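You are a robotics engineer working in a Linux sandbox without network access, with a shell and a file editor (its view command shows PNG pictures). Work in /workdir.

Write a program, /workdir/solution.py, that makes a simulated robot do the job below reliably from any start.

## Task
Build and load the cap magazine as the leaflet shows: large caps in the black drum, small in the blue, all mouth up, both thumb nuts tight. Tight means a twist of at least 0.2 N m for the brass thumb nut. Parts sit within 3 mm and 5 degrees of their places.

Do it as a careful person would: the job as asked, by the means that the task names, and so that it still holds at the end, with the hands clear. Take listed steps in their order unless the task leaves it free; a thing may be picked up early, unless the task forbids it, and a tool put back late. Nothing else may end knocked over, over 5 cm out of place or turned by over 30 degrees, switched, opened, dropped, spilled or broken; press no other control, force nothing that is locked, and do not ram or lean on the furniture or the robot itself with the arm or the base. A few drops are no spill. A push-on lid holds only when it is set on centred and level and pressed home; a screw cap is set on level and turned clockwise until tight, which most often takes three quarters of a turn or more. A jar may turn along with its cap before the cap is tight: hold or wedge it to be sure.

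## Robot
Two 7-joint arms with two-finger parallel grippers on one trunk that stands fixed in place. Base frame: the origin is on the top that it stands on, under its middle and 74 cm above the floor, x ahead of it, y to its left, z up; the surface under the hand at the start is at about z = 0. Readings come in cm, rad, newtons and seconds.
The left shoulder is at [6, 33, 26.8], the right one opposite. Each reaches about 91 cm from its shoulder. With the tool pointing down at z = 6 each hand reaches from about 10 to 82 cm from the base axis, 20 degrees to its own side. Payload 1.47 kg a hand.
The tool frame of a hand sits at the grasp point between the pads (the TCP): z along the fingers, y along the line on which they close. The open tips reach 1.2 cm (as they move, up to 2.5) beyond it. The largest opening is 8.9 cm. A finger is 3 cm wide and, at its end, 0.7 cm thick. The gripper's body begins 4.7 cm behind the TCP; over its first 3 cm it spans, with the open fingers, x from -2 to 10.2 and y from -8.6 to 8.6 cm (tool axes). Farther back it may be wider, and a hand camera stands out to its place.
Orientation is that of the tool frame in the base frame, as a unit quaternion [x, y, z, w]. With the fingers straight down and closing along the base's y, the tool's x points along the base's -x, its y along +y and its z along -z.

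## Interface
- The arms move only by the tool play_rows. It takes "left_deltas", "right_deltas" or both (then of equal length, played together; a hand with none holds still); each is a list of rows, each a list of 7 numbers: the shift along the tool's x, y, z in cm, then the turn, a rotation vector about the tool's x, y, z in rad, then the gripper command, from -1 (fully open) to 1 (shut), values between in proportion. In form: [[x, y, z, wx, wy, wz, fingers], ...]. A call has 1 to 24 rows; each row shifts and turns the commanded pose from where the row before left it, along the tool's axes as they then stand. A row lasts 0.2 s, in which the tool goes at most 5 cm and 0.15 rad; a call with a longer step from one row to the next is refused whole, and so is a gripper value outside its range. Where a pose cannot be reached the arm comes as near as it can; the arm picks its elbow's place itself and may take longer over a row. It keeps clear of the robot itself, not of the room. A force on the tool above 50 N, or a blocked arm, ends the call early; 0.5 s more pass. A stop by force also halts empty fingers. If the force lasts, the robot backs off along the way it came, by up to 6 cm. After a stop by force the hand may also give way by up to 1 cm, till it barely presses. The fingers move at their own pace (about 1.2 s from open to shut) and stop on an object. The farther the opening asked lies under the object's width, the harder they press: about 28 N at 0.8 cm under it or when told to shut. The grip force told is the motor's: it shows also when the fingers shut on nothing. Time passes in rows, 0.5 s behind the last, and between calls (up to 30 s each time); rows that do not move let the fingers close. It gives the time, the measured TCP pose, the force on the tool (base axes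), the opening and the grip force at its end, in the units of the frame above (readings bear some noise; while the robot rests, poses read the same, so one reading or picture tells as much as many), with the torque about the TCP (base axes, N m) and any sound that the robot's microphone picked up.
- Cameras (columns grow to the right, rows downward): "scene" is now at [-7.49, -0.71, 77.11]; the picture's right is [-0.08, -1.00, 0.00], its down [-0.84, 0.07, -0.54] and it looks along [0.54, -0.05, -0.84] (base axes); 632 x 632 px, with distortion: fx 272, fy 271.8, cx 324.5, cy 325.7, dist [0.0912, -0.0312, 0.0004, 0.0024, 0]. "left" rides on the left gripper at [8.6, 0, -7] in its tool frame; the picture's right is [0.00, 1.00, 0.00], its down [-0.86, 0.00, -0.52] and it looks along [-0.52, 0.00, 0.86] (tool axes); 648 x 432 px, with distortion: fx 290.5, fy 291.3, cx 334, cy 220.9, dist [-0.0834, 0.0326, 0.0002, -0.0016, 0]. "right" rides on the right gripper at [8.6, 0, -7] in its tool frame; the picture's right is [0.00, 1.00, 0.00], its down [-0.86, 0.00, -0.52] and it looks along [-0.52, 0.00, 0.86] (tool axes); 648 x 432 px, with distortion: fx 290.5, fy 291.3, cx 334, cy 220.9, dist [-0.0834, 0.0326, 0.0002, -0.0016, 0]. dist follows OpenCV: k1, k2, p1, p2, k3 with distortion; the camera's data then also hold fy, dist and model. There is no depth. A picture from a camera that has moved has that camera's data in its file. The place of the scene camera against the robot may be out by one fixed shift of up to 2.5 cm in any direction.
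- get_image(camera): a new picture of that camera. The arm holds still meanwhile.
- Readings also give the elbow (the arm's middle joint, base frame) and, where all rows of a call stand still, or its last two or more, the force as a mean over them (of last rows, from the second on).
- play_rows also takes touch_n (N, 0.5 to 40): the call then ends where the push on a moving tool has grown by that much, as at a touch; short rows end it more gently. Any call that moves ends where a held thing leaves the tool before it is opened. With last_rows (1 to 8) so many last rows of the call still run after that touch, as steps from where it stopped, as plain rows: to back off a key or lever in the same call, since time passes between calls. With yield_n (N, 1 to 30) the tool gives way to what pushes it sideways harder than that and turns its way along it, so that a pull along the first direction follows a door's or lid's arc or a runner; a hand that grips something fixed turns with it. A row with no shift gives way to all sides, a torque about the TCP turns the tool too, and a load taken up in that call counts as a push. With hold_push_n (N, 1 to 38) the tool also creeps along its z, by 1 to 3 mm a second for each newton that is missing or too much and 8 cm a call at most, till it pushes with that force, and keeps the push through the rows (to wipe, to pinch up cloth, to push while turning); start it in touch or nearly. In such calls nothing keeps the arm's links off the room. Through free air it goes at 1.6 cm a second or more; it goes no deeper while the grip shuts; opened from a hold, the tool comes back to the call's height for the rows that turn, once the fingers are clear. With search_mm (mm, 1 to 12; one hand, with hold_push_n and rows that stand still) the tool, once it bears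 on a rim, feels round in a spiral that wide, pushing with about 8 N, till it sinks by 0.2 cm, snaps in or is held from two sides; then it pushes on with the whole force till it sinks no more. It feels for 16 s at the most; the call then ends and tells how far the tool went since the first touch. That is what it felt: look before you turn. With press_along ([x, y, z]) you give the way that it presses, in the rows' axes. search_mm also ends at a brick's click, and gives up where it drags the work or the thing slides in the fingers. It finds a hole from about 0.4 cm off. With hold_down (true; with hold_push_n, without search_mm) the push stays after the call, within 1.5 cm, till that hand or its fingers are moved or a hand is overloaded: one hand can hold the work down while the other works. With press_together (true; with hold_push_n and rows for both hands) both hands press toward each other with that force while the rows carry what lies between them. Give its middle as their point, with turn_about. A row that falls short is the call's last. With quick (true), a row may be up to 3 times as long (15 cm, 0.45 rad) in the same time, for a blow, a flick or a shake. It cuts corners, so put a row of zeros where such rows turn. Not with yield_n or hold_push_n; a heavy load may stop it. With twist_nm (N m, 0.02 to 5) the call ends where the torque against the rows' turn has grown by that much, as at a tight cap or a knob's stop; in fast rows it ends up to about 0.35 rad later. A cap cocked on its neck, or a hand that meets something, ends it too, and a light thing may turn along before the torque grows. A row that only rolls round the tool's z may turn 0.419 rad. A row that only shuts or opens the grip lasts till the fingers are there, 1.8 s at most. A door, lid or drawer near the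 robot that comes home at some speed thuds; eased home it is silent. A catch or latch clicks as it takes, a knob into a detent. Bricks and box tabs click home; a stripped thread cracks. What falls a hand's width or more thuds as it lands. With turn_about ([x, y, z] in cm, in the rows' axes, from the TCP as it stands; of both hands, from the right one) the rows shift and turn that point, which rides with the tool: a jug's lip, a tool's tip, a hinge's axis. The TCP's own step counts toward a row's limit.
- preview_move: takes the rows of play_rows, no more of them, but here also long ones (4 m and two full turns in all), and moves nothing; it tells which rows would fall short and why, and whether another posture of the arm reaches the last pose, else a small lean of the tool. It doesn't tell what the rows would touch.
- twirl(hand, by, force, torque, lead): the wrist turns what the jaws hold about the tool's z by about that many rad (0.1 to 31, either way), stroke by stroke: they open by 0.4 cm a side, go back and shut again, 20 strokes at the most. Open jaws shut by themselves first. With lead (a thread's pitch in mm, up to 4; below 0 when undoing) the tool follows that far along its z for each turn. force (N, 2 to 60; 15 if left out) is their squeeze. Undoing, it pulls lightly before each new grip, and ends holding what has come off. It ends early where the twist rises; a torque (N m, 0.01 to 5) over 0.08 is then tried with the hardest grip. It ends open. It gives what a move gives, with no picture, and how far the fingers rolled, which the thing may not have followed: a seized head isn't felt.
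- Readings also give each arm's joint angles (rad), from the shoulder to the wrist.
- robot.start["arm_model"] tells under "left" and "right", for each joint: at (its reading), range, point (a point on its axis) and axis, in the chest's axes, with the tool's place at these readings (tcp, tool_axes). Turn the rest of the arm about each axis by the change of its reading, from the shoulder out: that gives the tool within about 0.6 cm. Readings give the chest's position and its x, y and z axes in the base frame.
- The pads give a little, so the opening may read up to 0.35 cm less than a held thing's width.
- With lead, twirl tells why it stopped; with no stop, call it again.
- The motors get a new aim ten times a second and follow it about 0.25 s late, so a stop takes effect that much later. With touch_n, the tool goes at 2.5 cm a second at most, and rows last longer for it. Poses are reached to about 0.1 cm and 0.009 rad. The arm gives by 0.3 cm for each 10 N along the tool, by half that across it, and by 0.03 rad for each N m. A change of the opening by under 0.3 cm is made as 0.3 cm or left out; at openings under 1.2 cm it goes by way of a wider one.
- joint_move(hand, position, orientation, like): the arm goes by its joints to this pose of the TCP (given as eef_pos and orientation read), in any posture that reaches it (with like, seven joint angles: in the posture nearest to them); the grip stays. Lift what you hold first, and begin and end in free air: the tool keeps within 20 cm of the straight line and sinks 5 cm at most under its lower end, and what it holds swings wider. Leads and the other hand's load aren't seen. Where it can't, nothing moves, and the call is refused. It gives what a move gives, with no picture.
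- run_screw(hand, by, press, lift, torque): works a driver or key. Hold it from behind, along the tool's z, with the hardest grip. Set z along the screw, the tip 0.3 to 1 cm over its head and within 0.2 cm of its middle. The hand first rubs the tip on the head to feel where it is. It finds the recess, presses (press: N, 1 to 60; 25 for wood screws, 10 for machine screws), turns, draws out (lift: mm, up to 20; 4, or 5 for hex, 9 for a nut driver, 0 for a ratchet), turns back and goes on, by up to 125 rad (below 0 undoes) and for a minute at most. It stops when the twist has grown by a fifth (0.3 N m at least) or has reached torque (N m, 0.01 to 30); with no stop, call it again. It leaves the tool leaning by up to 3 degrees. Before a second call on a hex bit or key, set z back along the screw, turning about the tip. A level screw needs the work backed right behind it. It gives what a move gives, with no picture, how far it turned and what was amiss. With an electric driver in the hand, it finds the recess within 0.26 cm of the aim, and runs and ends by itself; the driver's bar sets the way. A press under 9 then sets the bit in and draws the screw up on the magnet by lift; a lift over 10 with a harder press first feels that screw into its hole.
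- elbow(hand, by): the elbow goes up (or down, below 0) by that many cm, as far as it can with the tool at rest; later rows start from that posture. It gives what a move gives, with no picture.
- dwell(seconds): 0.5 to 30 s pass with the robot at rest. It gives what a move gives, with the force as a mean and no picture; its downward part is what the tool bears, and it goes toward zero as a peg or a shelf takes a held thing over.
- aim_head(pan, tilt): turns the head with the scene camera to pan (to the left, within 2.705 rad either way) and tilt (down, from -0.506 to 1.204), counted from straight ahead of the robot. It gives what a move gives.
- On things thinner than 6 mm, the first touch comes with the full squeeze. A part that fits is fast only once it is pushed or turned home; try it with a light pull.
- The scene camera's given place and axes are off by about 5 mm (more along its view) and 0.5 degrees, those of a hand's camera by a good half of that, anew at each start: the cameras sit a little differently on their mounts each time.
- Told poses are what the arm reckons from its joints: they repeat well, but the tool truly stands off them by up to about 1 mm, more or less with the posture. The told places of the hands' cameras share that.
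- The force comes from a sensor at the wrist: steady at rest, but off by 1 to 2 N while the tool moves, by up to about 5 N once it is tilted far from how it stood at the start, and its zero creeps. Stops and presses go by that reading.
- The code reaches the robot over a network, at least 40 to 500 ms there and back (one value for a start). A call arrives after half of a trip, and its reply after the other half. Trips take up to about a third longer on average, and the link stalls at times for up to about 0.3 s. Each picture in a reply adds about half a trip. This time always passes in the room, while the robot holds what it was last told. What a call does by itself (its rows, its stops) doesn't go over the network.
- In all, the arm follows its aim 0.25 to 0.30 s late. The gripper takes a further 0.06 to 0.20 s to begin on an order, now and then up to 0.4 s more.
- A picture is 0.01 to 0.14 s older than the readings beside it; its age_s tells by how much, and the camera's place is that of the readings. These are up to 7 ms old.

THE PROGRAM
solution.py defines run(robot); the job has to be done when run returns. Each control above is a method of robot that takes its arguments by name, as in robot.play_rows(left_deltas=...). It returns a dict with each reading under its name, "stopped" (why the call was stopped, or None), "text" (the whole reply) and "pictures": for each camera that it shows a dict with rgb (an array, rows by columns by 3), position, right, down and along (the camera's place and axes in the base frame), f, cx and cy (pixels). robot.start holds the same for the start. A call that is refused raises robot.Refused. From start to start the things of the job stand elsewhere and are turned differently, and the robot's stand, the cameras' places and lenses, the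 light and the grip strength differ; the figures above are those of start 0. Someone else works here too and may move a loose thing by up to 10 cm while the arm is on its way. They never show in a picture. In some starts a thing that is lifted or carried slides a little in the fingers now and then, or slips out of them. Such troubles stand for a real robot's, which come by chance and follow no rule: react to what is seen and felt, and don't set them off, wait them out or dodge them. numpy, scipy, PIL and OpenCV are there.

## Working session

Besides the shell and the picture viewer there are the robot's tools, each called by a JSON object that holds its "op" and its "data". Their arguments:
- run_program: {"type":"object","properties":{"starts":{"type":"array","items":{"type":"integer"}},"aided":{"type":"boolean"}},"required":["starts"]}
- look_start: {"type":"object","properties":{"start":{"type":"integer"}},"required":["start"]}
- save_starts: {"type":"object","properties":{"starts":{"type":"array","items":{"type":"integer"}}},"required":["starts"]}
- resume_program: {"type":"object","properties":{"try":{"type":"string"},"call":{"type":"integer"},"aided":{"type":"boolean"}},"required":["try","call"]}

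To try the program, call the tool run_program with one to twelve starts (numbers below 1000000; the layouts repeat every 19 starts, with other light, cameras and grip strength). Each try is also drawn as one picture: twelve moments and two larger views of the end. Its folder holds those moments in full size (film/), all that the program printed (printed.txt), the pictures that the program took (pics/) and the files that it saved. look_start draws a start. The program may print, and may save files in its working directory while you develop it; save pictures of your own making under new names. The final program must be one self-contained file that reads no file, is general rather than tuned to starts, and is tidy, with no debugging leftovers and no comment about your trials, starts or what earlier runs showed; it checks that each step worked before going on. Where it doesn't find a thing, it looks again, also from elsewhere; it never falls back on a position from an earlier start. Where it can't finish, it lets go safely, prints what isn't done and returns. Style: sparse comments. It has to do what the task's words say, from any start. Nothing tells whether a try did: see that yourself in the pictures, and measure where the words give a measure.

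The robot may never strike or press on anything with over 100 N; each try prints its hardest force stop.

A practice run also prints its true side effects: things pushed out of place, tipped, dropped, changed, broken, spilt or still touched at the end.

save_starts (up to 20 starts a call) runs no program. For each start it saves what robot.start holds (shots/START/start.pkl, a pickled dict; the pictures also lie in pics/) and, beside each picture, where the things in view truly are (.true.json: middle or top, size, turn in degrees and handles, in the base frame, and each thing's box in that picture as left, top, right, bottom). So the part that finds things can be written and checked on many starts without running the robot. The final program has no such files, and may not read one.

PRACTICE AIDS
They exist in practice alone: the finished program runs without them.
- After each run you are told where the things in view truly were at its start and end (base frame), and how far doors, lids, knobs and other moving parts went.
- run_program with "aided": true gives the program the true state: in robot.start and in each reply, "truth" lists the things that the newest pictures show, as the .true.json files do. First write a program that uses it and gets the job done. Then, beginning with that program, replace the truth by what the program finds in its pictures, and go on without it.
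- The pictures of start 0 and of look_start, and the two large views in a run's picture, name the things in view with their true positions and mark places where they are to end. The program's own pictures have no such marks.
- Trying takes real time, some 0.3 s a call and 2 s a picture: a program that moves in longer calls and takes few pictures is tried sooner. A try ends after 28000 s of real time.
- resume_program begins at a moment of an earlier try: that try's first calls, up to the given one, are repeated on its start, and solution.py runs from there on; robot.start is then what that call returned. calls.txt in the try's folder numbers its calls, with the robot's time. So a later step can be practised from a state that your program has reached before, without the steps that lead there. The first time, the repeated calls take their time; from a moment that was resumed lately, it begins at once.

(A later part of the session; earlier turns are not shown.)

```bash
cd /workdir; cat src/a_geometry.py src/b_parts.py src/c_vision.py
```

```text
"""Builds and loads the cap magazine: drums, caps, cover, thumb nuts. Lengths in cm, angles in rad."""
import itertools
from contextlib import contextmanager
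from dataclasses import dataclass
from functools import cached_property

import cv2
import numpy as np
from scipy.optimize import least_squares
from scipy.spatial.transform import Rotation

UP = np.array([0.0, 0.0, 1.0])


def unit(v):
    return v / (np.linalg.norm(v, axis=-1, keepdims=True) + 1e-12)


def dot(a, b):
    return (a * b).sum(-1)


def cross(a, b):
    return a[..., [1, 2, 0]] * b[..., [2, 0, 1]] - a[..., [2, 0, 1]] * b[..., [1, 2, 0]]


def wrap(angle, period=2 * np.pi):
    return (angle + period / 2) % period - period / 2


def ramp(value, low, high):
    return np.clip((value - low) / (high - low), 0, 1)


def frame(at=(0, 0, 0), turn=(0, 0, 0)):
    """Poses (4 x 4) from places and rotation vectors."""
    at, turn = np.broadcast_arrays(np.asarray(at, float), np.asarray(turn, float))
    pose = np.zeros(at.shape[:-1] + (4, 4))
    pose[..., :3, :3] = Rotation.from_rotvec(turn.reshape(-1, 3).copy()).as_matrix().reshape(at.shape + (3,))
    pose[..., :3, 3] = at
    pose[..., 3, 3] = 1
    return pose


def yawed(angle):
    return frame(turn=np.multiply.outer(angle, UP))


def pitched(angle):
    return frame(turn=np.multiply.outer(angle, (0, 1, 0)))


def raised(pose, height):
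    return frame(np.multiply.outer(height, UP)) @ pose


def place_of(pose):
    return pose[..., :3, 3]


def turn_of(pose):
    return Rotation.from_matrix(pose[..., :3, :3]).as_rotvec()


def yaw_of(pose):
    return np.arctan2(-pose[..., 0, 1], pose[..., 1, 1])


def apart(a, b):
    """Distance over the table between two poses."""
    return np.linalg.norm((place_of(a) - place_of(b))[..., :2], axis=-1)


def carried(pose, points):
    return np.asarray(points, float) @ np.swapaxes(pose[..., :3, :3], -1, -2) + pose[..., None, :3, 3]


def box(xs, ys, zs):
    return np.array(list(itertools.product(xs, ys, zs)), float)


def lathe(*profile, at=(0, 0), sides=36):
    """Points of a round body from its (radius, height) pairs."""
    a = np.arange(sides) * 2 * np.pi / sides
    return np.vstack([np.c_[at[0] + r * np.cos(a), at[1] + r * np.sin(a), np.full(sides, z)] for r, z in profile])


def slab(half_x, half_y, corner, *heights):
    """Points of a plate with round corners."""
    centres = itertools.product((corner - half_x, half_x - corner), (corner - half_y, half_y - corner))
    return np.vstack([lathe(*[(corner, z) for z in heights], at=at) for at in centres])


# The things of the job. Each has its origin in the middle of its foot.

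@dataclass(frozen=True, eq=False)
class Kind:
    name: str
    tint: str
    body: np.ndarray        # the convex piece that shows in that tint
    edges: tuple            # convex outlines for a fine fit
    solids: tuple           # prisms to keep clear of: half x, half y, corner radius, top
    count: int = 1
    period: float = 0.0     # turn after which it looks the same, 0 if round
    width: float = 0.0      # where it is gripped
    floor: float = 0.0      # height of the finger tips over its foot
    clear: float = 0.55     # least score of a fine fit
    under: tuple = ()       # inner outlines that show from below

    @property
    def height(self):
        return max(solid[3] for solid in self.solids)

    @cached_property
    def radius(self):
        return np.linalg.norm(self.body[:, :2], axis=1).max()

    @cached_property
    def shell(self):
        """Points over its foot and around its rim."""
        if not self.period:
            return self.body[::3]
        half_x, half_y, corner, top = self.solids[0]
        grid = box(np.arange(-12, 12.1, 1.5), np.arange(-12, 12.1, 1.5), (0,))
        inside = np.linalg.norm(np.maximum(abs(grid[:, :2]) - (half_x, half_y), 0), axis=1) < corner
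        rim = np.unique(slab(half_x + corner, half_y + corner, corner, 0, top).round(3), axis=0)
        return np.vstack([grid[inside], rim[::3]])


BASE_TOP, DISC_TOP, POST_TOP, STUD_TOP = 1.4, 1.4, 4.1, 5.6
POST_OFFSET, POCKET_RING, NUT_FOOT, NUT_RUN = 5.6, 3.6, 4.6, 0.85
POCKETS = yawed(np.radians([90, 30, 150, -30, -150, -90])) @ frame((POCKET_RING, 0, 0))
SCREWS = box((-5.2, 5.2), (-11.6, 11.6), (BASE_TOP,))
LABELS = box((-5.6, 5.6), (-POST_OFFSET, POST_OFFSET), (BASE_TOP,))


def cap(name, radius, height, floor):
    dome = [(radius * np.sin(a), radius * (1 - np.cos(a))) for a in (0.4, 0.8, 1.2, np.pi / 2)]
    body = lathe(*dome, (radius, height))
    return Kind(name, "copper", body, (body, lathe((0.78 * radius, height))), ((0, 0, radius, height),),
                count=6, width=2 * radius, floor=floor)


def drum(name, tint, pocket):
    body = lathe((4.9, 0), (4.9, DISC_TOP), sides=60)
    pockets = [lathe((pocket, DISC_TOP), at=at[:2]) for at in place_of(POCKETS)]
    return Kind(name, tint, body, (body, *pockets), ((0, 0, 4.9, DISC_TOP), (0, 0, 1.3, 2.6)),
                period=np.pi / 3, width=2.6, floor=1.5)


LARGE_CAP = cap("large cap", 0.8, 2.0, 0.8)
SMALL_CAP = cap("small cap", 0.65, 1.6, 0.65)
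BLACK_DRUM = drum("black drum", "dark", 0.9)
BLUE_DRUM = drum("blue drum", "blue", 0.75)
KNOB = lathe((0.7, 0.5), (1.16, 1.5), (1.16, 2.95))
PANE = (slab(5.2, 11, 4, 0.4), *[lathe((1.05, 0.4), at=(0, y)) for y in (-9.15, 9.15)])
COVER = Kind("cover", "dark", KNOB, (*PANE, KNOB), ((1.2, 7, 4, 0.45), (0, 0, 1.2, 3.1)),
             period=np.pi, width=2.4, floor=1.2, clear=0.38)
NUT_BODY = lathe((0.9, 0), (1.35, 0.7), (1.35, 1.8))
NUT = Kind("thumb nut", "brass", NUT_BODY, (NUT_BODY, lathe((0.43, 1.8))), ((0, 0, 1.35, 1.8),),
           count=2, width=2.7, floor=0.6, under=(lathe((0.43, 0)),))
HOLDER = Kind("cap holder", "white", slab(3.8, 5.8, 0.8, 0, 1.5), (), ((3, 5, 0.8, 1.5),), count=2, period=np.pi)
BASE = Kind("base", "copper", slab(6.4, 12.8, 1.2, 0, BASE_TOP), (), ((5.2, 11.6, 1.2, BASE_TOP),), period=np.pi)
POST = lathe((0.85, BASE_TOP), (0.85, POST_TOP), (0.45, STUD_TOP))
SCREW = lathe((0.47, 0.03))
LEAFLET_LEAN, LEAFLET_DEPTH, LEAFLET_TOP = 13.4, 19.3, 26.5
LEAFLET = np.vstack([box((x,), np.linspace(-21, 21, 8), (z,)) for x, z in (
    *np.outer(np.linspace(0, 1, 7), (LEAFLET_LEAN, LEAFLET_TOP)), (LEAFLET_DEPTH, 0))])
METALS = ("copper", "brass")
DRUMS = (BLACK_DRUM, BLUE_DRUM)
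CAPS = (LARGE_CAP, SMALL_CAP)
POCKET_FLOORS = (1.7, 1.9)
LOOSE = (*DRUMS, COVER, HOLDER, NUT, *CAPS)


@dataclass(eq=False)
class Thing:
    kind: Kind
    pose: np.ndarray
    quality: float = 1.0
    disturbed: bool = True      # it may have been dropped or set down, and so may lean

    @property
    def middle(self):
        return carried(self.pose, [(0, 0, self.kind.height / 2)])[0]

    @property
    def bottom(self):
        return carried(self.pose, self.kind.shell)[:, 2].min()

    @property
    def upright(self):
        return self.pose[2, 2] > 0.999

    @property
    def on_table(self):
        return self.bottom < 0.2 and (self.upright or not self.kind.period)


@dataclass(eq=False)
class Seat(Thing):
    """A part's place in the magazine."""
    mouth: float = STUD_TOP     # height at which the part's foot meets its guide
    filled: bool = False
    askew: bool = False

# Seeing.

def slides(reach, turn=0.0):
    """Ways in which a fit may shift and turn a thing that rests on a level surface."""
    return np.diag([reach, reach, 0, 0, 0, float(turn)])[[0, 1, 5] if turn else [0, 1]]


class View:
    """A picture, freed of its distortion, with the pose of its camera."""

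    def __init__(self, picture):
        self.focus = np.array([picture["f"], picture["fy"]], float)
        self.centre = np.array([picture["cx"], picture["cy"]], float)
        lens = np.diag([*self.focus, 1.0])
        lens[:2, 2] = self.centre
        self.size = picture["rgb"].shape[:2]
        maps = cv2.initUndistortRectifyMap(lens, np.array(picture["dist"], float), None, lens,
                                           self.size[::-1], cv2.CV_32FC1)
        rgb = cv2.remap(picture["rgb"], *maps, cv2.INTER_CUBIC, borderMode=cv2.BORDER_REPLICATE)
        self.colour = np.log(cv2.GaussianBlur(rgb.astype(np.float32), (0, 0), 0.6) + 8)
        axes = np.array([picture["right"], picture["down"], picture["along"]], float).T
        self.eye = self.told = frame(picture["position"], Rotation.from_matrix(axes).as_rotvec())
        self.open = np.zeros(self.size, np.float32)
        self.open[2:-2, 2:-2] = 1
        self.tints = self.redness = self.light = self.warmth = None

    def correct(self, offset, mount):
        self.eye = offset @ self.told @ mount

    def project(self, points):
        local = (points - place_of(self.eye)) @ self.eye[:3, :3]
        return local[..., :2] / np.maximum(local[..., 2:], 0.5) * self.focus + self.centre

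    def ground(self, pixels, height=0.0):
        """Where the rays through these pixels meet a level plane."""
        flat = (np.asarray(pixels, float) - self.centre) / self.focus
        rays = np.concatenate([flat, np.ones_like(flat[..., :1])], -1) @ self.eye[:3, :3].T
        return place_of(self.eye) + rays * (height - self.eye[2, 3]) / np.minimum(rays[..., 2:], -1e-3)

    def scale(self, point):
        """Pixels to the centimetre at a point."""
        return self.focus[0] / max(1.0, dot(point - place_of(self.eye), self.eye[:3, 2]))

    def sample(self, image, pixels):
        pixels = np.clip(pixels, -9, 9999).astype(np.float32)
        flat = pixels.reshape(-1, pixels.shape[-2], 2)
        return cv2.remap(image, flat, None, cv2.INTER_LINEAR).reshape(pixels.shape[:-1] + image.shape[2:])

    def shadow(self, cloud, grow=0):
        """The pixels that a convex cloud of points covers."""
        mask = np.zeros(self.size, np.uint8)
        cloud = cloud[(cloud - place_of(self.eye)) @ self.eye[:3, 2] > 0.5]
        if len(cloud) > 2:
            hull = cv2.convexHull(self.project(cloud).round().astype(np.int32))
            cv2.fillConvexPoly(mask, hull, 1)
            if grow:
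                cv2.polylines(mask, [hull], True, 1, 2 * grow)
        return mask > 0

    def hide(self, clouds, grow=2):
        for cloud in clouds:
            self.open[self.shadow(cloud, grow)] = 0

    @cached_property
    def orange(self):
        return ramp(self.colour[..., 0] - self.colour[..., 2], 0.3, 0.9)

    def well_open(self):
        return cv2.erode(self.open, np.ones((15, 15)))

    def grade(self):
        """Rates each pixel for each tint, with the table's colour as the reference."""
        warmth = self.colour[..., 0] - self.colour[..., 2]
        grid = np.mgrid[0:self.size[0]:4, 0:self.size[1]:4]
        spots = self.ground(np.stack(grid[::-1], -1))
        near = (spots[..., 0] > -5) & (spots[..., 0] < 85) & (abs(spots[..., 1]) < 50) & (self.open[::4, ::4] > 0)
        plain = (warmth[::4, ::4] < 0.05) & (self.colour[::4, ::4, 0] > np.log(65))
        chosen = near & plain if (near & plain).sum() > 200 else np.ones_like(near)
        bluer = chosen & (warmth[::4, ::4] <= np.percentile(warmth[::4, ::4][chosen], 70))
        red, green, blue = np.moveaxis(self.colour - np.median(self.colour[::4, ::4][bluer], axis=0), -1, 0)
        warm = red - blue
        glare = cv2.dilate((warm > 0.45).astype(np.uint8), np.ones((7, 7))) * np.maximum(red - 0.1, 0)
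        metal = ramp(warm + glare, 0.11, 0.56)
        yellow = ramp(green - blue - 0.6 * warm, -0.03, 0.03)
        self.redness, self.light, self.warmth = red - green, red, warm
        self.tints = {
            "metal": metal,
            "copper": metal * (1 - yellow),
            "brass": metal * yellow,
            "hollow": ramp(self.redness, 0.7, 1.1),
            "blue": ramp(-warm, 0.2, 0.5),
            "dark": ramp(2 * warm - blue, 0.55, 0.95) * (1 - ramp(warm, 0.3, 0.45)),
            "white": ramp(red + warm, 0.2, 0.5) * (1 - ramp(warm, 0.35, 0.5)),
            "table": (1 - ramp(abs(warm), 0.08, 0.2)) * (1 - ramp(abs(green), 0.5, 0.8)),
        }

    def discount(self, base):
        """Keeps as metal only what is not dark and, in the pixels where the base shows, paler than the base."""
        around = cv2.morphologyEx(cv2.medianBlur(self.redness, 5), cv2.MORPH_CLOSE, np.ones((41, 41)))
        keep = np.where(base, ramp(np.minimum(around, 0.95) - self.redness, 0.08, 0.28), 1).astype(np.float32)
        keep *= ramp(self.light, -0.9, -0.55)
        for tint in ("metal", *METALS):
            self.tints[tint] = self.tints[tint] * keep
        self.tints["hollow"] = self.tints["hollow"] * ~base

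    def contour(self, pose, outlines):
        """Points along the outlines as this view sees them, and their outward normals in the picture."""
        points, normals = [], []
        for cloud in outlines:
            pixels = self.project(carried(pose, cloud))
            ring = cv2.convexHull(pixels.astype(np.float32), returnPoints=False)[:, 0]
            ring = np.append(ring, ring[0])
            sides = np.diff(pixels[ring], axis=0)
            run = np.r_[0, np.cumsum(np.linalg.norm(sides, axis=1) + 1e-9)]
            at = np.linspace(0, run[-1], int(np.clip(4 * np.sqrt(run[-1]), 20, 120)), endpoint=False)
            points.append(np.stack([np.interp(at, run, axis) for axis in cloud[ring].T], -1))
            normals.append(unit(sides[np.searchsorted(run, at, "right") - 1])[:, ::-1] * (1, -1))
        return np.vstack(points), np.vstack(normals)

    def rate(self, poses, points, normals, image, gap):
        """How well poses put a contour on edges (0 to 1), and how much of it is in sight."""
        pixels = self.project(carried(poses, points))
        inner, outer = pixels - gap * normals, pixels + gap * normals
        seen = self.sample(self.open, inner) * self.sample(self.open, outer)
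        step = self.sample(image, inner) - self.sample(image, outer)
        if image.ndim == 3:
            step = np.linalg.norm(step, axis=-1)
            step = step / (step + 0.15)
        return (step * seen).sum(-1) / (seen.sum(-1) + 0.03 * len(points)), seen.mean(-1)

    def fit(self, pose, outlines, ways, image=None, gap=1.0):
        return fit_all({self: self.colour if image is None else image}, pose, outlines, ways, gap)

    def blobs(self, mask):
        """The outlines of a mask's patches, largest first."""
        found, _ = cv2.findContours((mask * self.open > 0.5).astype(np.uint8), cv2.RETR_EXTERNAL,
                                    cv2.CHAIN_APPROX_NONE)
        return sorted((c[:, 0] for c in found if len(c) > 8), key=cv2.contourArea, reverse=True)

    def footprint(self, blob, height):
        """Pose (long side along y) and side lengths of the rectangle around a patch."""
        corners = cv2.boxPoints(cv2.minAreaRect(self.ground(blob, height)[:, :2].astype(np.float32)))
        short, long = sorted((corners[1] - corners[0], corners[2] - corners[1]), key=np.linalg.norm)
        pose = frame((*corners.mean(0), 0), np.arctan2(-long[0], long[1]) * UP)
        return pose, np.linalg.norm(short), np.linalg.norm(long)



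def rate_all(images, pose, poses, outlines, gap):
    """The mean score and share in sight of poses near a given one, over several views with an image each."""
    return np.mean([view.rate(poses, *view.contour(pose, outlines), image, gap) for view, image in images.items()], 0)


def fit_all(images, pose, outlines, ways, gap=1.0):
    """Moves a shape along the ways given (base axes, about its middle) till it lies on the edges."""
    grid = np.array(list(itertools.product((0, -0.5, 0.5, -1, 1), repeat=len(ways))))
    middle = outlines[0].mean(0)
    size = np.linalg.norm(outlines[0] - middle, axis=1).max()
    while True:
        pivot = carried(pose, [middle])[0]
        reach = (np.linalg.norm(ways[:, :3], axis=1) + size * np.linalg.norm(ways[:, 3:], axis=1)).max()
        stride = 0.5 * reach * max(view.scale(pivot) for view in images)
        steps = grid @ ways
        poses = frame(pivot + steps[:, :3], steps[:, 3:]) @ frame(-pivot) @ pose
        scores, seen = rate_all(images, pose, poses, outlines, max(gap, 0.7 * stride))
        best = scores.argmax()
        pose, ways = poses[best], ways * 0.5
        if stride < 0.3:
            return pose, float(scores[best]), float(seen[best])
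```

```bash
cd /workdir; cat src/d_finding.py src/e_arm.py
```

```text
def find_base(view):
    """The orange plate, or None. Which way round it lies is left open."""
    for blob in view.blobs(view.orange)[:6]:
        pose, short, long = view.footprint(blob, BASE_TOP)
        if 10 < short < 17 and 22 < long < 31:
            pose, score, _ = view.fit(pose, [BASE.body], slides(1.0, 0.06), view.orange)
            if score > 0.35:
                return pose
    return None


def find_leaflet(view, base):
    """The base turned so that its x points to the leaflet, and the middle of the leaflet's front foot."""
    face = [LEAFLET[LEAFLET[:, 0] < LEAFLET_LEAN / 2 + 0.1]]
    fits = []
    for bench in (base, base @ yawed(np.pi)):
        for ahead, aside in itertools.product((22, 28), (-8, 0, 8)):
            start = bench @ frame((ahead, aside, 0))
            pose, score, _ = view.fit(start, face, slides(4, 0.1), 1 - view.tints["table"], gap=1.5)
            fits.append((score, bench, pose))
    score, bench, pose = max(fits, key=lambda fit: fit[0])
    return (bench, pose) if score > 0.3 else None


def find_screws(view, bench, reach=0.3):
    """Index and measured place of each of the base's screws that shows clearly."""
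    found = []
    for index, screw in enumerate(SCREWS):
        pose, score, seen = view.fit(bench @ frame(screw), [SCREW], slides(reach), -view.colour[..., 0], gap=1.3)
        if score > 0.3 and seen > 0.9 and unit(place_of(view.eye) - place_of(pose))[2] > 0.55:
            found.append((index, place_of(pose)))
    return found


def calibrate(sights, bench):
    """Adjusts the base's pose, and each hand's offset and camera mount, to sights (hand, view, screw, pixel)."""
    hands = sorted({sight[0] for sight in sights})

    def unpack(x):
        fixes = {hand: (frame((*m[6:], 0)), frame(m[:3], m[3:6])) for hand, m in zip(hands, x[3:].reshape(-1, 8))}
        return bench @ frame((x[0], x[1], 0), x[2] * UP), fixes

    def errors(x):
        pose, fixes = unpack(x)
        out = [(x[3:].reshape(-1, 8) / (0.8, 0.8, 0.8, 0.015, 0.015, 0.015, 0.3, 0.3)).ravel()]
        for hand, view, index, pixel in sights:
            view.correct(*fixes[hand])
            out.append(view.project(carried(pose, SCREWS)[index]) - pixel)
        return np.concatenate(out)

    x = np.zeros(3 + 8 * len(hands))
    for loss in ("soft_l1", "cauchy"):
        x = least_squares(errors, x, loss=loss, f_scale=0.7, x_scale="jac").x
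    return (*unpack(x), np.median(abs(errors(x))))


def fit_cover(view, knob):
    """Turns the faint pane about its knob till its outline fits."""
    poses = knob @ yawed(np.arange(0, np.pi, 0.05))
    gap = max(1.5, 0.3 * view.scale(place_of(knob)))
    pose = max(poses, key=lambda p: view.rate(p, *view.contour(p, PANE[:1]), view.colour, gap)[0])
    return view.fit(pose, PANE, slides(0.4, 0.05))


def facing(view, pose):
    return dot(pose[:3, 2], unit(place_of(view.eye) - place_of(pose)))


def hollow_match(view, kind, pose):
    """From -1 to 1: whether a cap's deep red hollow shows where this pose has its mouth."""
    hollow, body = view.tints["hollow"], view.shadow(carried(pose, kind.body)) & (view.open > 0)
    mouth = view.shadow(carried(pose, kind.edges[1]), 1) & body & (facing(view, pose) > 0.1)

    def peak(area):
        return np.percentile(hollow[area], 88) if area.sum() > 5 else 0.0

    return (2 * peak(mouth) - 1) * ramp(facing(view, pose), 0.1, 0.5) - peak(body & ~mouth)


def fit_round(view, kinds, pixel, floor):
    """The cap or nut, upright or fallen over, that best explains a patch: score, share in sight, thing."""
    def attempt(kind, pitch, heading=0.0):
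        lift = kind.radius if pitch == np.pi / 2 else kind.height / 2
        start = frame(view.ground(pixel, floor + lift)) @ yawed(heading) @ pitched(pitch)
        ways = slides(0.4 * kind.radius, 0.35 * (pitch == np.pi / 2))
        pose, score, seen = view.fit(start @ frame((0, 0, -kind.height / 2)), [kind.body], ways,
                                     view.tints["metal"], gap=1.2)
        hollow = hollow_match(view, kind, pose) if kind in CAPS else -2.0 * (pitch > 0)
        doubt = pitch * (0.035 + 0.08 * (1 - seen)) - hollow * (0.12 if hollow > 0 else 0.04)
        return (score - doubt) * (seen > 0.35), score, seen, Thing(kind, pose)

    fits = [attempt(kind, 0.0) for kind in kinds]
    if max(fit[0] for fit in fits) < 0.76:
        fits += [attempt(kind, np.pi) for kind in kinds]
        fits += [attempt(kind, np.pi / 2, heading) for kind in kinds for heading in np.arange(6) * np.pi / 3]
    return max(fits, key=lambda fit: fit[0])[1:]


def fit_flat(view, kind, pixel, floor):
    """A drum, a holder or the cover's knob fitted to a patch: score, share in sight, thing."""
    lift = 2.0 if kind is COVER else 1.0
    start = frame(view.ground(pixel, floor + lift) - lift * UP)
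    ways = slides(0.4 * kind.radius, 0.4 * (kind is HOLDER))
    fits = [view.fit(start @ yawed(yaw), [kind.body], ways, view.tints[kind.tint], gap=1.2)
            for yaw in np.arange(4 if kind is HOLDER else 1) * np.pi / 4]
    pose, score, seen = max(fits, key=lambda fit: fit[1] * (fit[2] > 0.55))
    return score, seen, Thing(kind, pose)


def identify(view, kinds, pixel, depth, floor):
    """The thing on a floor that best explains a patch around a pixel, with depth pixels to the patch's edge."""
    spot = view.ground(pixel, floor + 1)
    size = depth / view.scale(spot)
    core = pixel + depth * box((-0.6, -0.3, 0, 0.3, 0.6), (-0.6, -0.3, 0, 0.3, 0.6), (0,))[:, :2]
    if kinds[0].tint in METALS:
        tint = max(METALS, key=lambda name: view.sample(view.tints[name], core).sum())
        kinds = [kind for kind in kinds if kind.tint == tint and 0.45 < size / kind.radius < 3]
        bright = np.median(view.sample(view.warmth, core)) > 0.3 + 0.2 * (floor > 0)
        fits = [fit_round(view, kinds, pixel, floor)] if kinds and bright else []
    else:
        fits = [fit_flat(view, kind, pixel, floor) for kind in kinds if 0.35 < size / kind.radius < 1.5]
    score, seen, thing = max(fits, key=lambda fit: fit[0], default=(0, 0, None))
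    if seen < 0.55 or score < (0.33 if floor else 0.42):
        return None
    rim = view.project(lathe((thing.kind.radius + 1.8, 0), at=thing.middle))
    if not floor and (view.sample(view.tints["table"], rim) * view.sample(view.open, rim)).mean() < 0.25:
        return None
    if thing.kind is COVER:
        thing.pose, outline, _ = fit_cover(view, thing.pose)
        if outline < 0.33:
            return None
    thing.quality = score * seen * min(1.0, view.scale(spot) / 14)
    return thing


def find_things(view, kinds, floor_under):
    """The things of these kinds in a view; floor_under gives a pixel's floor, or None to pass it over."""
    things = []
    for tint in ("metal", "blue", "dark", "white"):
        wanted = [kind for kind in kinds if kind.tint == tint or tint == "metal" and kind.tint in METALS]
        for blob in view.blobs(view.tints[tint]) if wanted else ():
            spot = view.ground(blob.mean(0))
            if np.linalg.norm(spot - place_of(view.eye)) > 60 or cv2.contourArea(blob) < 0.4 * view.scale(spot) ** 2:
                continue
            patch = cv2.fillPoly(np.zeros(view.size, np.uint8), [blob], 1)
            for _ in range(3):
                depth = cv2.distanceTransform(np.pad(patch, 1), cv2.DIST_L2, 5)[1:-1, 1:-1]
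                peak = np.array(np.unravel_index(depth.argmax(), depth.shape)[::-1], float)
                core = np.argwhere(depth > 0.8 * depth.max())[:, ::-1]
                pixel = core[np.linalg.norm(core - peak, axis=1) <= depth.max()].mean(0) if len(core) else peak
                floor = floor_under(pixel) if depth.max() > 2 else None
                thing = None if floor is None else identify(view, wanted, pixel, depth.max(), floor)
                if thing is None:
                    break
                things.append(thing)
                patch[view.shadow(carried(thing.pose, thing.kind.body), 2)] = 0
    return things


def fit_leaning(shades, kind, pose):
    """Fits a drum or the cover with any lean and turn, from a pose that has its body about right."""
    colours = {view: view.colour for view in shades}
    shifts, turns = np.split(np.eye(6), 2)
    pose = fit_all(shades, pose, [kind.body], shifts * kind.radius ** 0.5 * 0.6, 1.5)[0]
    pivot, steps = carried(pose, [kind.body.mean(0)])[0], np.linspace(-0.6, 0.6, 9)
    leans = frame(pivot, box(steps, steps, (0,))) @ frame(-pivot)
    if kind is COVER:
        starts = pose @ yawed(np.arange(0, np.pi, 0.06))
        scores = np.array([rate_all(colours, start, leans @ start, PANE[:1], 4.0)[0] for start in starts])
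        start, lean = np.unravel_index(scores.argmax(), scores.shape)
        pose = leans[lean] @ starts[start]
    else:
        for _ in range(2):
            pose = fit_all(shades, pose, [kind.body], np.vstack([0.6 * shifts, 0.4 * turns[:2]]), 1.5)[0]
        poses = pose @ yawed(np.linspace(0, kind.period, 15))
        pose = max(poses, key=lambda p: rate_all(colours, p, p, kind.edges[1:], 2.5)[0])
    for size in (2, 2, 1, 1, 0.5)[2 * (kind is COVER):]:
        for ways in (0.08 * turns, 0.3 * shifts):
            pose, score, seen = fit_all(colours, pose, kind.edges, size * ways)
    return pose, score * (seen > 0.5)


def find_leaning(views, kind, near):
    """A drum or the cover that has fallen near a place, onto whatever it may be, as several views show it."""
    for view in views:
        view.grade()
    shades = {view: view.tints[kind.tint] for view in views}
    steps = np.arange(-15, 15, 0.6 if kind is COVER else 1.5)
    poses = frame(near + box(steps, steps, np.arange(0, 6.5, 1.5)))
    scores, seen = rate_all(shades, frame(near), poses, [kind.body], 0.7 * np.diff(steps)[0] * views[0].scale(near))
    scores, fits = scores * (seen > 0.55), []
    for _ in range(4 if kind is COVER else 1):
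        start = poses[scores.argmax()]
        scores[apart(poses, start) < 2] = 0
        fits.append(fit_leaning(shades, kind, start))
    pose, score = max(fits, key=lambda fit: fit[1])
    return Thing(kind, pose, score)


def fit_level(view, kind, pose):
    """Fits a thing closely by sliding and turning it on what it rests on; gives its pose and score."""
    if kind in DRUMS:
        poses = pose @ yawed(np.linspace(-0.5, 0.5, 15) * kind.period)
        pose = max(poses, key=lambda p: view.rate(p, *view.contour(p, kind.edges[1:]), view.colour, 2.5)[0])
    side = facing(view, pose)
    edges = kind.edges if side > 0.3 else kind.edges[:1] + kind.under * int(side < -0.3)
    turn = 0.04 if kind.period else 0.12 * (abs(pose[2, 2]) < 0.5)
    pose, score, seen = view.fit(pose, edges, slides(0.2, turn))
    return pose, score * (seen > 0.4)


def refine(view, thing):
    """A thing's pose and score after a close fit; a nut may turn out to stand the other way up."""
    poses = [thing.pose]
    if thing.kind is NUT and abs(thing.pose[2, 2]) > 0.5:
        flipped = thing.pose @ frame((0, 0, NUT.height)) @ pitched(np.pi)
        poses.append(view.fit(flipped, [NUT.body], slides(0.5), view.tints["metal"], gap=1.2)[0])
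    return max((fit_level(view, thing.kind, pose) for pose in poses), key=lambda fit: fit[1])


def fit_held(view, kind, pose):
    """Where a thing sits between the pads, in which it may have slid or turned."""
    ways = np.array([(0, 0, 0.5, 0, 0, 0)] + [(0, 0, 0, 0, 0, 0.08)] * (kind.period > 0))
    found, score, _ = view.fit(pose, kind.edges, ways)
    before, _ = view.rate(pose, *view.contour(pose, kind.edges), view.colour, 1.0)
    return found if score > max(0.35, before + 0.1 * (kind in CAPS)) and found[2, 3] < pose[2, 3] + 0.2 else pose


def pocket_shift(view, seat):
    """How far a cap's pocket stands aside because its drum has turned on the post."""
    pose, score, _ = view.fit(seat.pose, [lathe((seat.kind.radius + 0.1, seat.mouth - seat.pose[2, 3]))], slides(0.2))
    aside = seat.pose[:3, 1]
    return aside * dot(aside, place_of(pose) - place_of(seat.pose)) * (score > 0.6)


def fit_rim(view, seat):
    """A seated cap's shift and lean (x and y of each) by the bright ring of its rim, and the weight that this has."""
    radius, mouth = seat.kind.radius, place_of(seat.pose) + seat.kind.height * UP
    ring, red, level = lathe((0.87 * radius, 0), sides=48), np.exp(view.colour[..., 0]), np.eye(3)[:2]

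    def pixels(x):
        return view.project(carried(frame(mouth + x[..., :2] @ level, cross(UP, x[..., 2:] @ level)), ring))

    steps, width = np.linspace(-0.4, 0.4, 17), max(1.3, 0.16 * radius * view.scale(mouth))
    shifts = np.array(list(itertools.product(steps, steps, (0,), (0,))))
    moves = np.array(list(itertools.product((0, -1, 1), repeat=4))) * (0.03, 0.03, 0.09, 0.09)
    best = np.zeros(4)
    for trials in (shifts, *np.multiply.outer(0.75 ** np.arange(12), moves)):
        across = unit(np.roll(pixels(best), -1, 0) - np.roll(pixels(best), 1, 0))[:, ::-1] * (width, -width)
        at = pixels(best + trials)
        ridge = 2 * view.sample(red, at) - view.sample(red, at + across) - view.sample(red, at - across)
        best = best + trials[ridge.mean(-1).argmax()]
    slant = np.linalg.norm(unit(place_of(view.eye) - mouth)[:2])
    return best, (view.sample(view.open, pixels(best)).mean() > 0.97) * ramp(slant, 0.35, 0.7) * view.scale(mouth) ** 2


def stance(views, seat):
    """A seated cap's shift and lean as level vectors; zero if no view shows them."""
    fits, weights = map(np.array, zip(*[fit_rim(view, seat) for view in views]))
    return (weights @ fits / (weights.sum() + 1e-6)).reshape(2, 2) @ np.eye(3)[:2]


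def gleams(view, kind, pose):
    """Whether the top of a cap or a nut in this pose shows as metal."""
    if view.tints is None:
        view.grade()
    ring = view.project(carried(pose, lathe((0.6 * kind.radius, kind.height))))
    return view.sample(view.tints["brass" if kind is NUT else "metal"], ring).mean() > 0.5


def sits(view, seat, within=0.35):
    """Whether a view shows a part in its seat."""
    kind = seat.kind
    if kind in CAPS:
        pose, score, seen = view.fit(seat.pose, [lathe((kind.radius, kind.height)), kind.edges[1]], slides(0.2))
        score *= seen > 0.6 and gleams(view, kind, pose)
    else:
        pose, score = fit_level(view, kind, seat.pose)
    turn = wrap(yaw_of(pose) - yaw_of(seat.pose), kind.period) if kind.period else 0.0
    return score > kind.clear and apart(pose, seat.pose) < within and abs(turn) < 0.07

# The robot.

SHOULDERS = {"left": np.array([6.0, 33.0, 26.8]), "right": np.array([6.0, -33.0, 26.8])}
JOINT_LOW = np.array([-2.3, -1.25, -1.0, -0.5, -2.6, 0.3, -2.85])
JOINT_HIGH = np.array([2.9, 1.9, 1.0, 3.1, 2.6, 2.5, 2.85])
CAMERA = np.array([8.6, 0.0, -7.0])
OPEN = 8.8
PAD = 1.5
# Prisms: x, y, yaw, half x, half y, corner radius, bottom, top.
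MAST = np.array([(0, 0, 0, 0, 0, 5.2, 0, 5.5), (-2, 0, 0, 8.8, 2, 0.9, 5, 11), (-1.5, 0, 0, 1, 0, 2.7, 5, 24),
                 (-5, 0, 0, 2, 0, 3, 24, 46), (-8, 0, 0, 2, 0, 3.5, 46, 70), (-8, 0, 0, 2, 3, 7, 68, 90)], float)
COLUMNS = np.array([(x, y, 0, 0, 0, *size) for x, y, _ in SHOULDERS.values()
                    for size in ((6.4, 0, 1.5), (5.3, 0, 17), (7.5, 17, 34))], float)
KEEP_OUT = np.vstack([MAST, COLUMNS, [(x + 1.3, y, 0, 0, 0, 7.3, 3.3, 11) for x, y, _ in SHOULDERS.values()]])


class Trouble(Exception):
    """A step went wrong in a way that another attempt may put right."""


class Refusal(Trouble):
    """The robot would not do what was asked, and has not moved."""


def unhindered(stopped):
    if stopped:
        raise Trouble(stopped)


def hand_down(yaw=0.0, tilt=0.0):
    """Fingers down; the camera is toward the robot at yaw 0 and sinks as the tilt grows."""
    return yawed(yaw) @ pitched(np.pi - np.asarray(tilt, float))


def tip_length(width):
    return np.interp(width, (2.2, 3.1, 4.4, 6.7, 8.9), (2.51, 2.47, 2.35, 1.96, 1.22))


def finger_clouds(width):
    """Convex pieces of the gripper that its own camera sees, in the tool frame."""
    half, tip = width / 2, tip_length(width)
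    clouds = [box((-2.1, 2.1), (-4.4, 4.4), (-4.9, -7))]
    for s in (-1, 1):
        clouds += [box((-PAD, PAD), (s * half, s * (half + 0.65)), (tip, tip - 4.3)),
                   box((-1, 1), (s * half, s * (half + 1.2)), (tip - 1.2, tip - 4.3)),
                   np.r_[box((-PAD, PAD), (s * half, s * (half + 1.6)), (tip - 3.9, tip - 5.3)),
                         box((-PAD, PAD), (s * 1.2, s * 3), (-6.5,))],
                   np.r_[box((-0.8, 0.8), (s * half, s * (half + 1.6)), (tip - 4.4,)),
                         box((-0.8, 0.8), (s * (0.75 * half + 5.1),), (-4.2 - 0.1 * width, -5.4))]]
    return clouds


def hand_balls(width):
    """Points and balls (x, y, z, radius) that cover the hand, in the tool frame."""
    half, tip = width / 2, tip_length(width)
    side = [(x, y, tip - z, 0) for x, y, z in box(np.linspace(-PAD, PAD, 5), (half, half + 0.65), (0, 0.9))]
    side += [(x, y, tip - z, 0) for x, y, z in box((-PAD, PAD), (half, half + 0.65), (1.8, 2.8, 3.8))]
    side += [(x, half + 1.2, tip - z, 0) for x in (-1, 0, 1) for z in (1.1, 2.4)]
    side += [(x, half + 0.7, tip - 4.7, 1.0) for x in (-0.6, 0.6)]
    side += [(0, half + 2.3, -4.3, 1.1), (0, 0.75 * half + 4.1, -5.3, 1.1), (0, 2.3, -7, 2.4), (0, 1.2, -10.5, 3.2),
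             (0, 1, -14, 3.8), (0, 4.6, -15, 1.6), (-1.1, 3.9, -5.5, 1), (1.1, 3.9, -5.5, 1), (-5.3, 1.3, -8.3, 0.4)]
    middle = [(0, 0, -7, 2.3), (9.4, 0, -8.3, 2.0), (6.3, 0, -11, 1.2), (-3.8, 0, -9.9, 2.0), (0, 0, -18, 4.2),
              (0, 0, -22.5, 4.6), (0, 0, -27, 5.0)]
    return np.array(side + [(x, -y, z, r) for x, y, z, r in side] + middle)


def posture(side, poses):
    """Joint angles with the elbow up, and their slack (below 0 if out of reach)."""
    shoulder, along = SHOULDERS[side], poses[..., :3, 2]
    upper, fore = np.hypot(5.25, 29.3), np.hypot(7.75, 34.25)
    flange = place_of(poses) - 24.7 * along - shoulder
    crank = unit(cross(cross(UP, place_of(poses) - shoulder), -along))
    for _ in range(8):
        wrist = flange - 7.6 * crank
        span, out = np.linalg.norm(wrist, axis=-1), unit(wrist * (1, 1, 0))
        lean = np.arctan2(dot(wrist, out), wrist[..., 2])
        first = lean - np.arccos(np.clip((upper ** 2 + span ** 2 - fore ** 2) / (2 * upper * span), -1, 1))
        second = lean + np.arccos(np.clip((fore ** 2 + span ** 2 - upper ** 2) / (2 * fore * span), -1, 1))
        second = second + np.arctan2(7.75, 34.25)
        forearm = out * np.sin(second)[..., None] + UP * np.cos(second)[..., None]
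        across = cross(UP, out)
        hinge = unit(cross(forearm, along))
        hinge = hinge * np.sign(dot(hinge, across))[..., None]
        crank = cross(along, hinge)

    def angle(a, b, axis):
        return np.arctan2(dot(cross(a, b), axis), dot(a, b))

    sign = -1 if side == "left" else 1
    lift = first - np.arctan2(5.25, 29.3)
    joints = np.stack([sign * np.arctan2(out[..., 1], out[..., 0]), lift, 0 * lift, second - lift,
                       sign * angle(across, hinge, forearm), angle(forearm, along, hinge),
                       sign * angle(crank, poses[..., :3, 0], along)], -1)
    room = np.minimum(upper + fore - 0.8 - span, dot(flange, out) - 10)
    room = np.where(np.linalg.norm(flange - 7.6 * crank - wrist, axis=-1) < 0.2, room, -1)
    return joints, np.minimum(room / 4, np.minimum(joints - JOINT_LOW, JOINT_HIGH - joints).min(-1) / 0.3)


def placed_balls(poses, balls):
    centres = carried(poses, balls[:, :3])
    return np.concatenate([centres, np.broadcast_to(balls[:, 3:], centres.shape[:-1] + (1,))], -1)


def clearance(balls, prisms, within=5.0):
    """Least gap between each set of balls and any of the prisms, as far as it is within a distance."""
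    sets = balls.reshape(-1, *balls.shape[-2:])
    low = (sets[..., :3] - sets[..., 3:]).min(0, initial=np.inf)[:, None] - within
    high = (sets[..., :3] + sets[..., 3:]).max(0, initial=-np.inf)[:, None] + within
    reach = (np.hypot(prisms[:, 3], prisms[:, 4]) + prisms[:, 5])[:, None]
    near = (low < np.c_[prisms[:, :2] + reach, prisms[:, 7]]) & (high > np.c_[prisms[:, :2] - reach, prisms[:, 6]])
    ball, prism = np.nonzero(near.all(-1))
    x, y, yaw, half_x, half_y, corner, bottom, top = prisms[prism].astype(np.float32).T
    at_x, at_y, at_z, radius = np.moveaxis(balls.astype(np.float32), -1, 0)[..., ball]
    dx, dy = at_x - x, at_y - y
    u, v = abs(dx * np.cos(yaw) + dy * np.sin(yaw)) - half_x, abs(dy * np.cos(yaw) - dx * np.sin(yaw)) - half_y

    def outside(a, b):
        return np.hypot(np.maximum(a, 0), np.maximum(b, 0)) + np.minimum(np.maximum(a, b), 0)

    return (outside(outside(u, v) - corner, np.maximum(at_z - top, bottom - at_z)) - radius).min(-1, initial=within)


def beside(spots, prisms):
    """The distance over the table from each spot to the nearest of the prisms."""
    flat = np.array(prisms, float).reshape(-1, 8) * (1, 1, 1, 1, 1, 1, 0, 0) + (0, 0, 0, 0, 0, 0, -99, 99)
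    return clearance(np.insert(spots, 3, 0, axis=-1)[..., None, :], flat, 99.0)


def backed(poses, height):
    """Tool poses drawn back by a height: straight up, but along the tool where the robot's body is near."""
    slant = poses[..., :3, 2] * (1, 1, 0) / poses[..., 2:3, 2] * (beside(place_of(poses), KEEP_OUT) < 5)[..., None]
    return frame(np.asarray(height)[..., None] * (UP + slant)) @ poses


def line(start, end, stride, spin=None):
    """Evenly spaced poses after start up to end; spin is the turn about the vertical, which may be the long way."""
    spin = wrap(yaw_of(end) - yaw_of(start)) if spin is None else spin
    rest = turn_of(np.linalg.inv(start) @ yawed(-spin) @ end)
    shift = place_of(end) - place_of(start)
    count = max(np.linalg.norm(shift) / stride, (abs(spin) + np.linalg.norm(rest)) / min(0.14, 0.04 * stride + 0.01))
    share = np.linspace(0, 1, int(count) + 2)[1:]
    poses = yawed(share * spin) @ start @ frame(turn=np.outer(share, rest))
    poses[:, :3, 3] = place_of(start) + np.outer(share, shift)
    return poses


class Arm:
    def __init__(self, robot, side, readings):
        self.robot, self.side, self.readings = robot, side, readings
        self.model = {key: np.array(value, float) for key, value in robot.start["arm_model"][side].items()}
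        self.tool = frame(self.model["tcp"], Rotation.from_matrix(self.model["tool_axes"].T).as_rotvec())
        self.offset = self.mount = np.eye(4)
        self.opening = OPEN

    @property
    def pose(self):
        turn = Rotation.from_quat(self.readings[self.side + "_orientation"]).as_rotvec()
        return self.offset @ frame(self.readings[self.side + "_eef_pos"], turn)

    @property
    def width(self):
        return self.readings[self.side + "_width"]

    @property
    def joints(self):
        return np.array(self.readings[self.side + "_joint angles"])

    @property
    def holds(self):
        return self.width > self.opening + 0.35

    def call(self, control, **arguments):
        try:
            reply = getattr(self.robot, control)(**arguments)
        except self.robot.Refused as refusal:
            raise Refusal(f"{control} was refused: {refusal}") from refusal
        self.readings.update(reply)
        return reply.get("stopped") or next((key for key in reply if "out of reach" in key), None)

    def rows(self, poses):
        steps = np.linalg.inv(np.concatenate([[self.pose], poses[:-1]])) @ poses
        fingers = np.clip(1 - (self.opening + 0.04) / 4.44, -1, 1)
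        return np.c_[place_of(steps), turn_of(steps), np.full(len(steps), fingers)].round(6).tolist()

    def follow(self, poses, **options):
        """Plays rows through the poses; gives the reason if that was stopped."""
        rows = self.rows(poses)
        for first in range(0, len(rows), 24):
            stopped = self.call("play_rows", **{self.side + "_deltas": rows[first:first + 24]}, **options)
            if stopped:
                return stopped
        return None

    def reaches(self, goal):
        """Whether the robot will let the tool go straight to a pose."""
        preview = self.robot.preview_move(**{self.side + "_deltas": self.rows(goal[None])})
        return "fall short" not in preview["text"]

    def slide(self, goal, stride=3.0, **options):
        return self.follow(line(self.pose, goal, stride), **options)

    def lower(self, goal, stride, **options):
        """Comes down to a pose; gives the height by which it stays short."""
        drop = self.pose[2, 3] - goal[2, 3]
        self.follow(backed(goal, np.linspace(drop, 0, int(abs(drop) / stride) + 2)[1:]), **options)
        return self.pose[2, 3] - goal[2, 3]

    def feel(self, width_mm, force):
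        down = -self.pose[2, :3]
        self.follow(self.pose[None], hold_push_n=force, search_mm=width_mm, press_along=down.tolist())

    def open(self, opening):
        if abs(opening - self.width) > 0.3:
            self.grip(opening)
        self.opening = opening

    def grip(self, opening):
        self.opening = opening
        self.follow(self.pose[None])

    def swing(self, goal):
        return self.call("joint_move", hand=self.side, position=(place_of(goal) - place_of(self.offset)).tolist(),
                         orientation=Rotation.from_matrix(goal[:3, :3]).as_quat().tolist(),
                         like=posture(self.side, goal)[0].tolist())

    def chain(self, joints):
        """For joint angles: a point on each joint's axis, the axes, and the tool's pose."""
        points, axes = self.model["point"], self.model["axis"]
        links = frame(points, (joints - self.model["at"])[..., None] * axes) @ frame(-points)
        moved = frame(SHOULDERS[self.side] * UP)
        for k in range(7):
            moved = links[..., k, :, :] = moved @ links[..., k, :, :]
        return carried(links, points[:, None])[..., 0, :], dot(links[..., :3, :3], axes[:, None]), moved @ self.tool

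    def track(self, joints, poses):
        """The joint angles that rows through these poses bring about, or None if the arm can't follow."""
        path = []
        for pose in poses:
            for _ in range(2):
                points, axes, tool = self.chain(joints)
                error = np.r_[(place_of(pose) - place_of(tool)) / 100, turn_of(pose @ np.linalg.inv(tool))]
                lever = np.c_[cross(axes, place_of(tool) - points) / 100, axes]
                joints = joints + lever @ np.linalg.solve(lever.T @ lever + 1e-5 * np.eye(6), error)
            if abs(error).max() > 0.004 or (abs(joints - self.model["range"].T) < 0.08).any():
                return None
            path.append(joints)

    def drift(self, joints, pose):
        """How far the upper arm has strayed from its usual posture."""
        return abs(joints - posture(self.side, pose)[0])[:3].max()

    def arc(self, joints, goal):
        """The joint angles along a swing to a pose, or None if that would stray too far to be allowed."""
        end, slack = posture(self.side, goal)
        path = np.linspace(joints, end, int(abs(end - joints).max() / 0.04) + 12)
        places = place_of(self.chain(path)[2])
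        sag = places[[0, -1], 2].min() - places[:, 2].min()
        bulge = np.linalg.norm(places - np.linspace(places[0], places[-1], len(path)), axis=1).max()
        return path if slack > 0 and sag < 3.5 and bulge < 17 else None

    def balls(self, joints, width, load=()):
        """Balls that cover the arm, its hand and the points of a load."""
        points, axes, tool = self.chain(joints)
        upper, elbow, wrist = np.moveaxis(points, -2, 0)[2:5]
        outer, back, aside = np.moveaxis(axes, -2, 0)[3:6] * np.sign(SHOULDERS[self.side][1])
        links = [(upper, 5.5), (elbow, 5.5), (elbow + 6.3 * outer, 5.3), (wrist + 27 * back, 6),
                 (wrist + 27 * back + 6 * outer, 5.3), (wrist + 18 * back, 5), (wrist + 9 * back + 4 * aside, 5.3),
                 (wrist + 6 * aside, 5), (wrist, 5.8)]
        links = np.stack([np.insert(centre, 3, radius, axis=-1) for centre, radius in links], -2)
        hand = np.vstack([hand_balls(width), np.insert(np.reshape(load, (-1, 3)), 3, 0, axis=1)])
        return np.concatenate([placed_balls(tool, hand), links], -2)

    def prisms(self, pose):
        """The arm in a pose, as an obstacle to the other one."""
        balls = [*self.balls(posture(self.side, pose)[0], OPEN), (*SHOULDERS[self.side], 7.5)]
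        return np.array([(x, y, 0, 0, 0, r + 6, z - r - 3, z + r + 3) for x, y, z, r in balls if r > 1.5])

    def look(self):
        """A picture from the hand's camera, taken once the arm has come to rest."""
        for _ in range(3):
            before = place_of(self.pose)
            self.call("get_image", camera=self.side)
            if np.linalg.norm(place_of(self.pose) - before) < 0.22:
                break
        view = View(self.readings["pictures"][self.side])
        view.correct(self.offset, self.mount)
        view.hide([carried(self.pose, cloud) for cloud in finger_clouds(self.width)])
        return view
```

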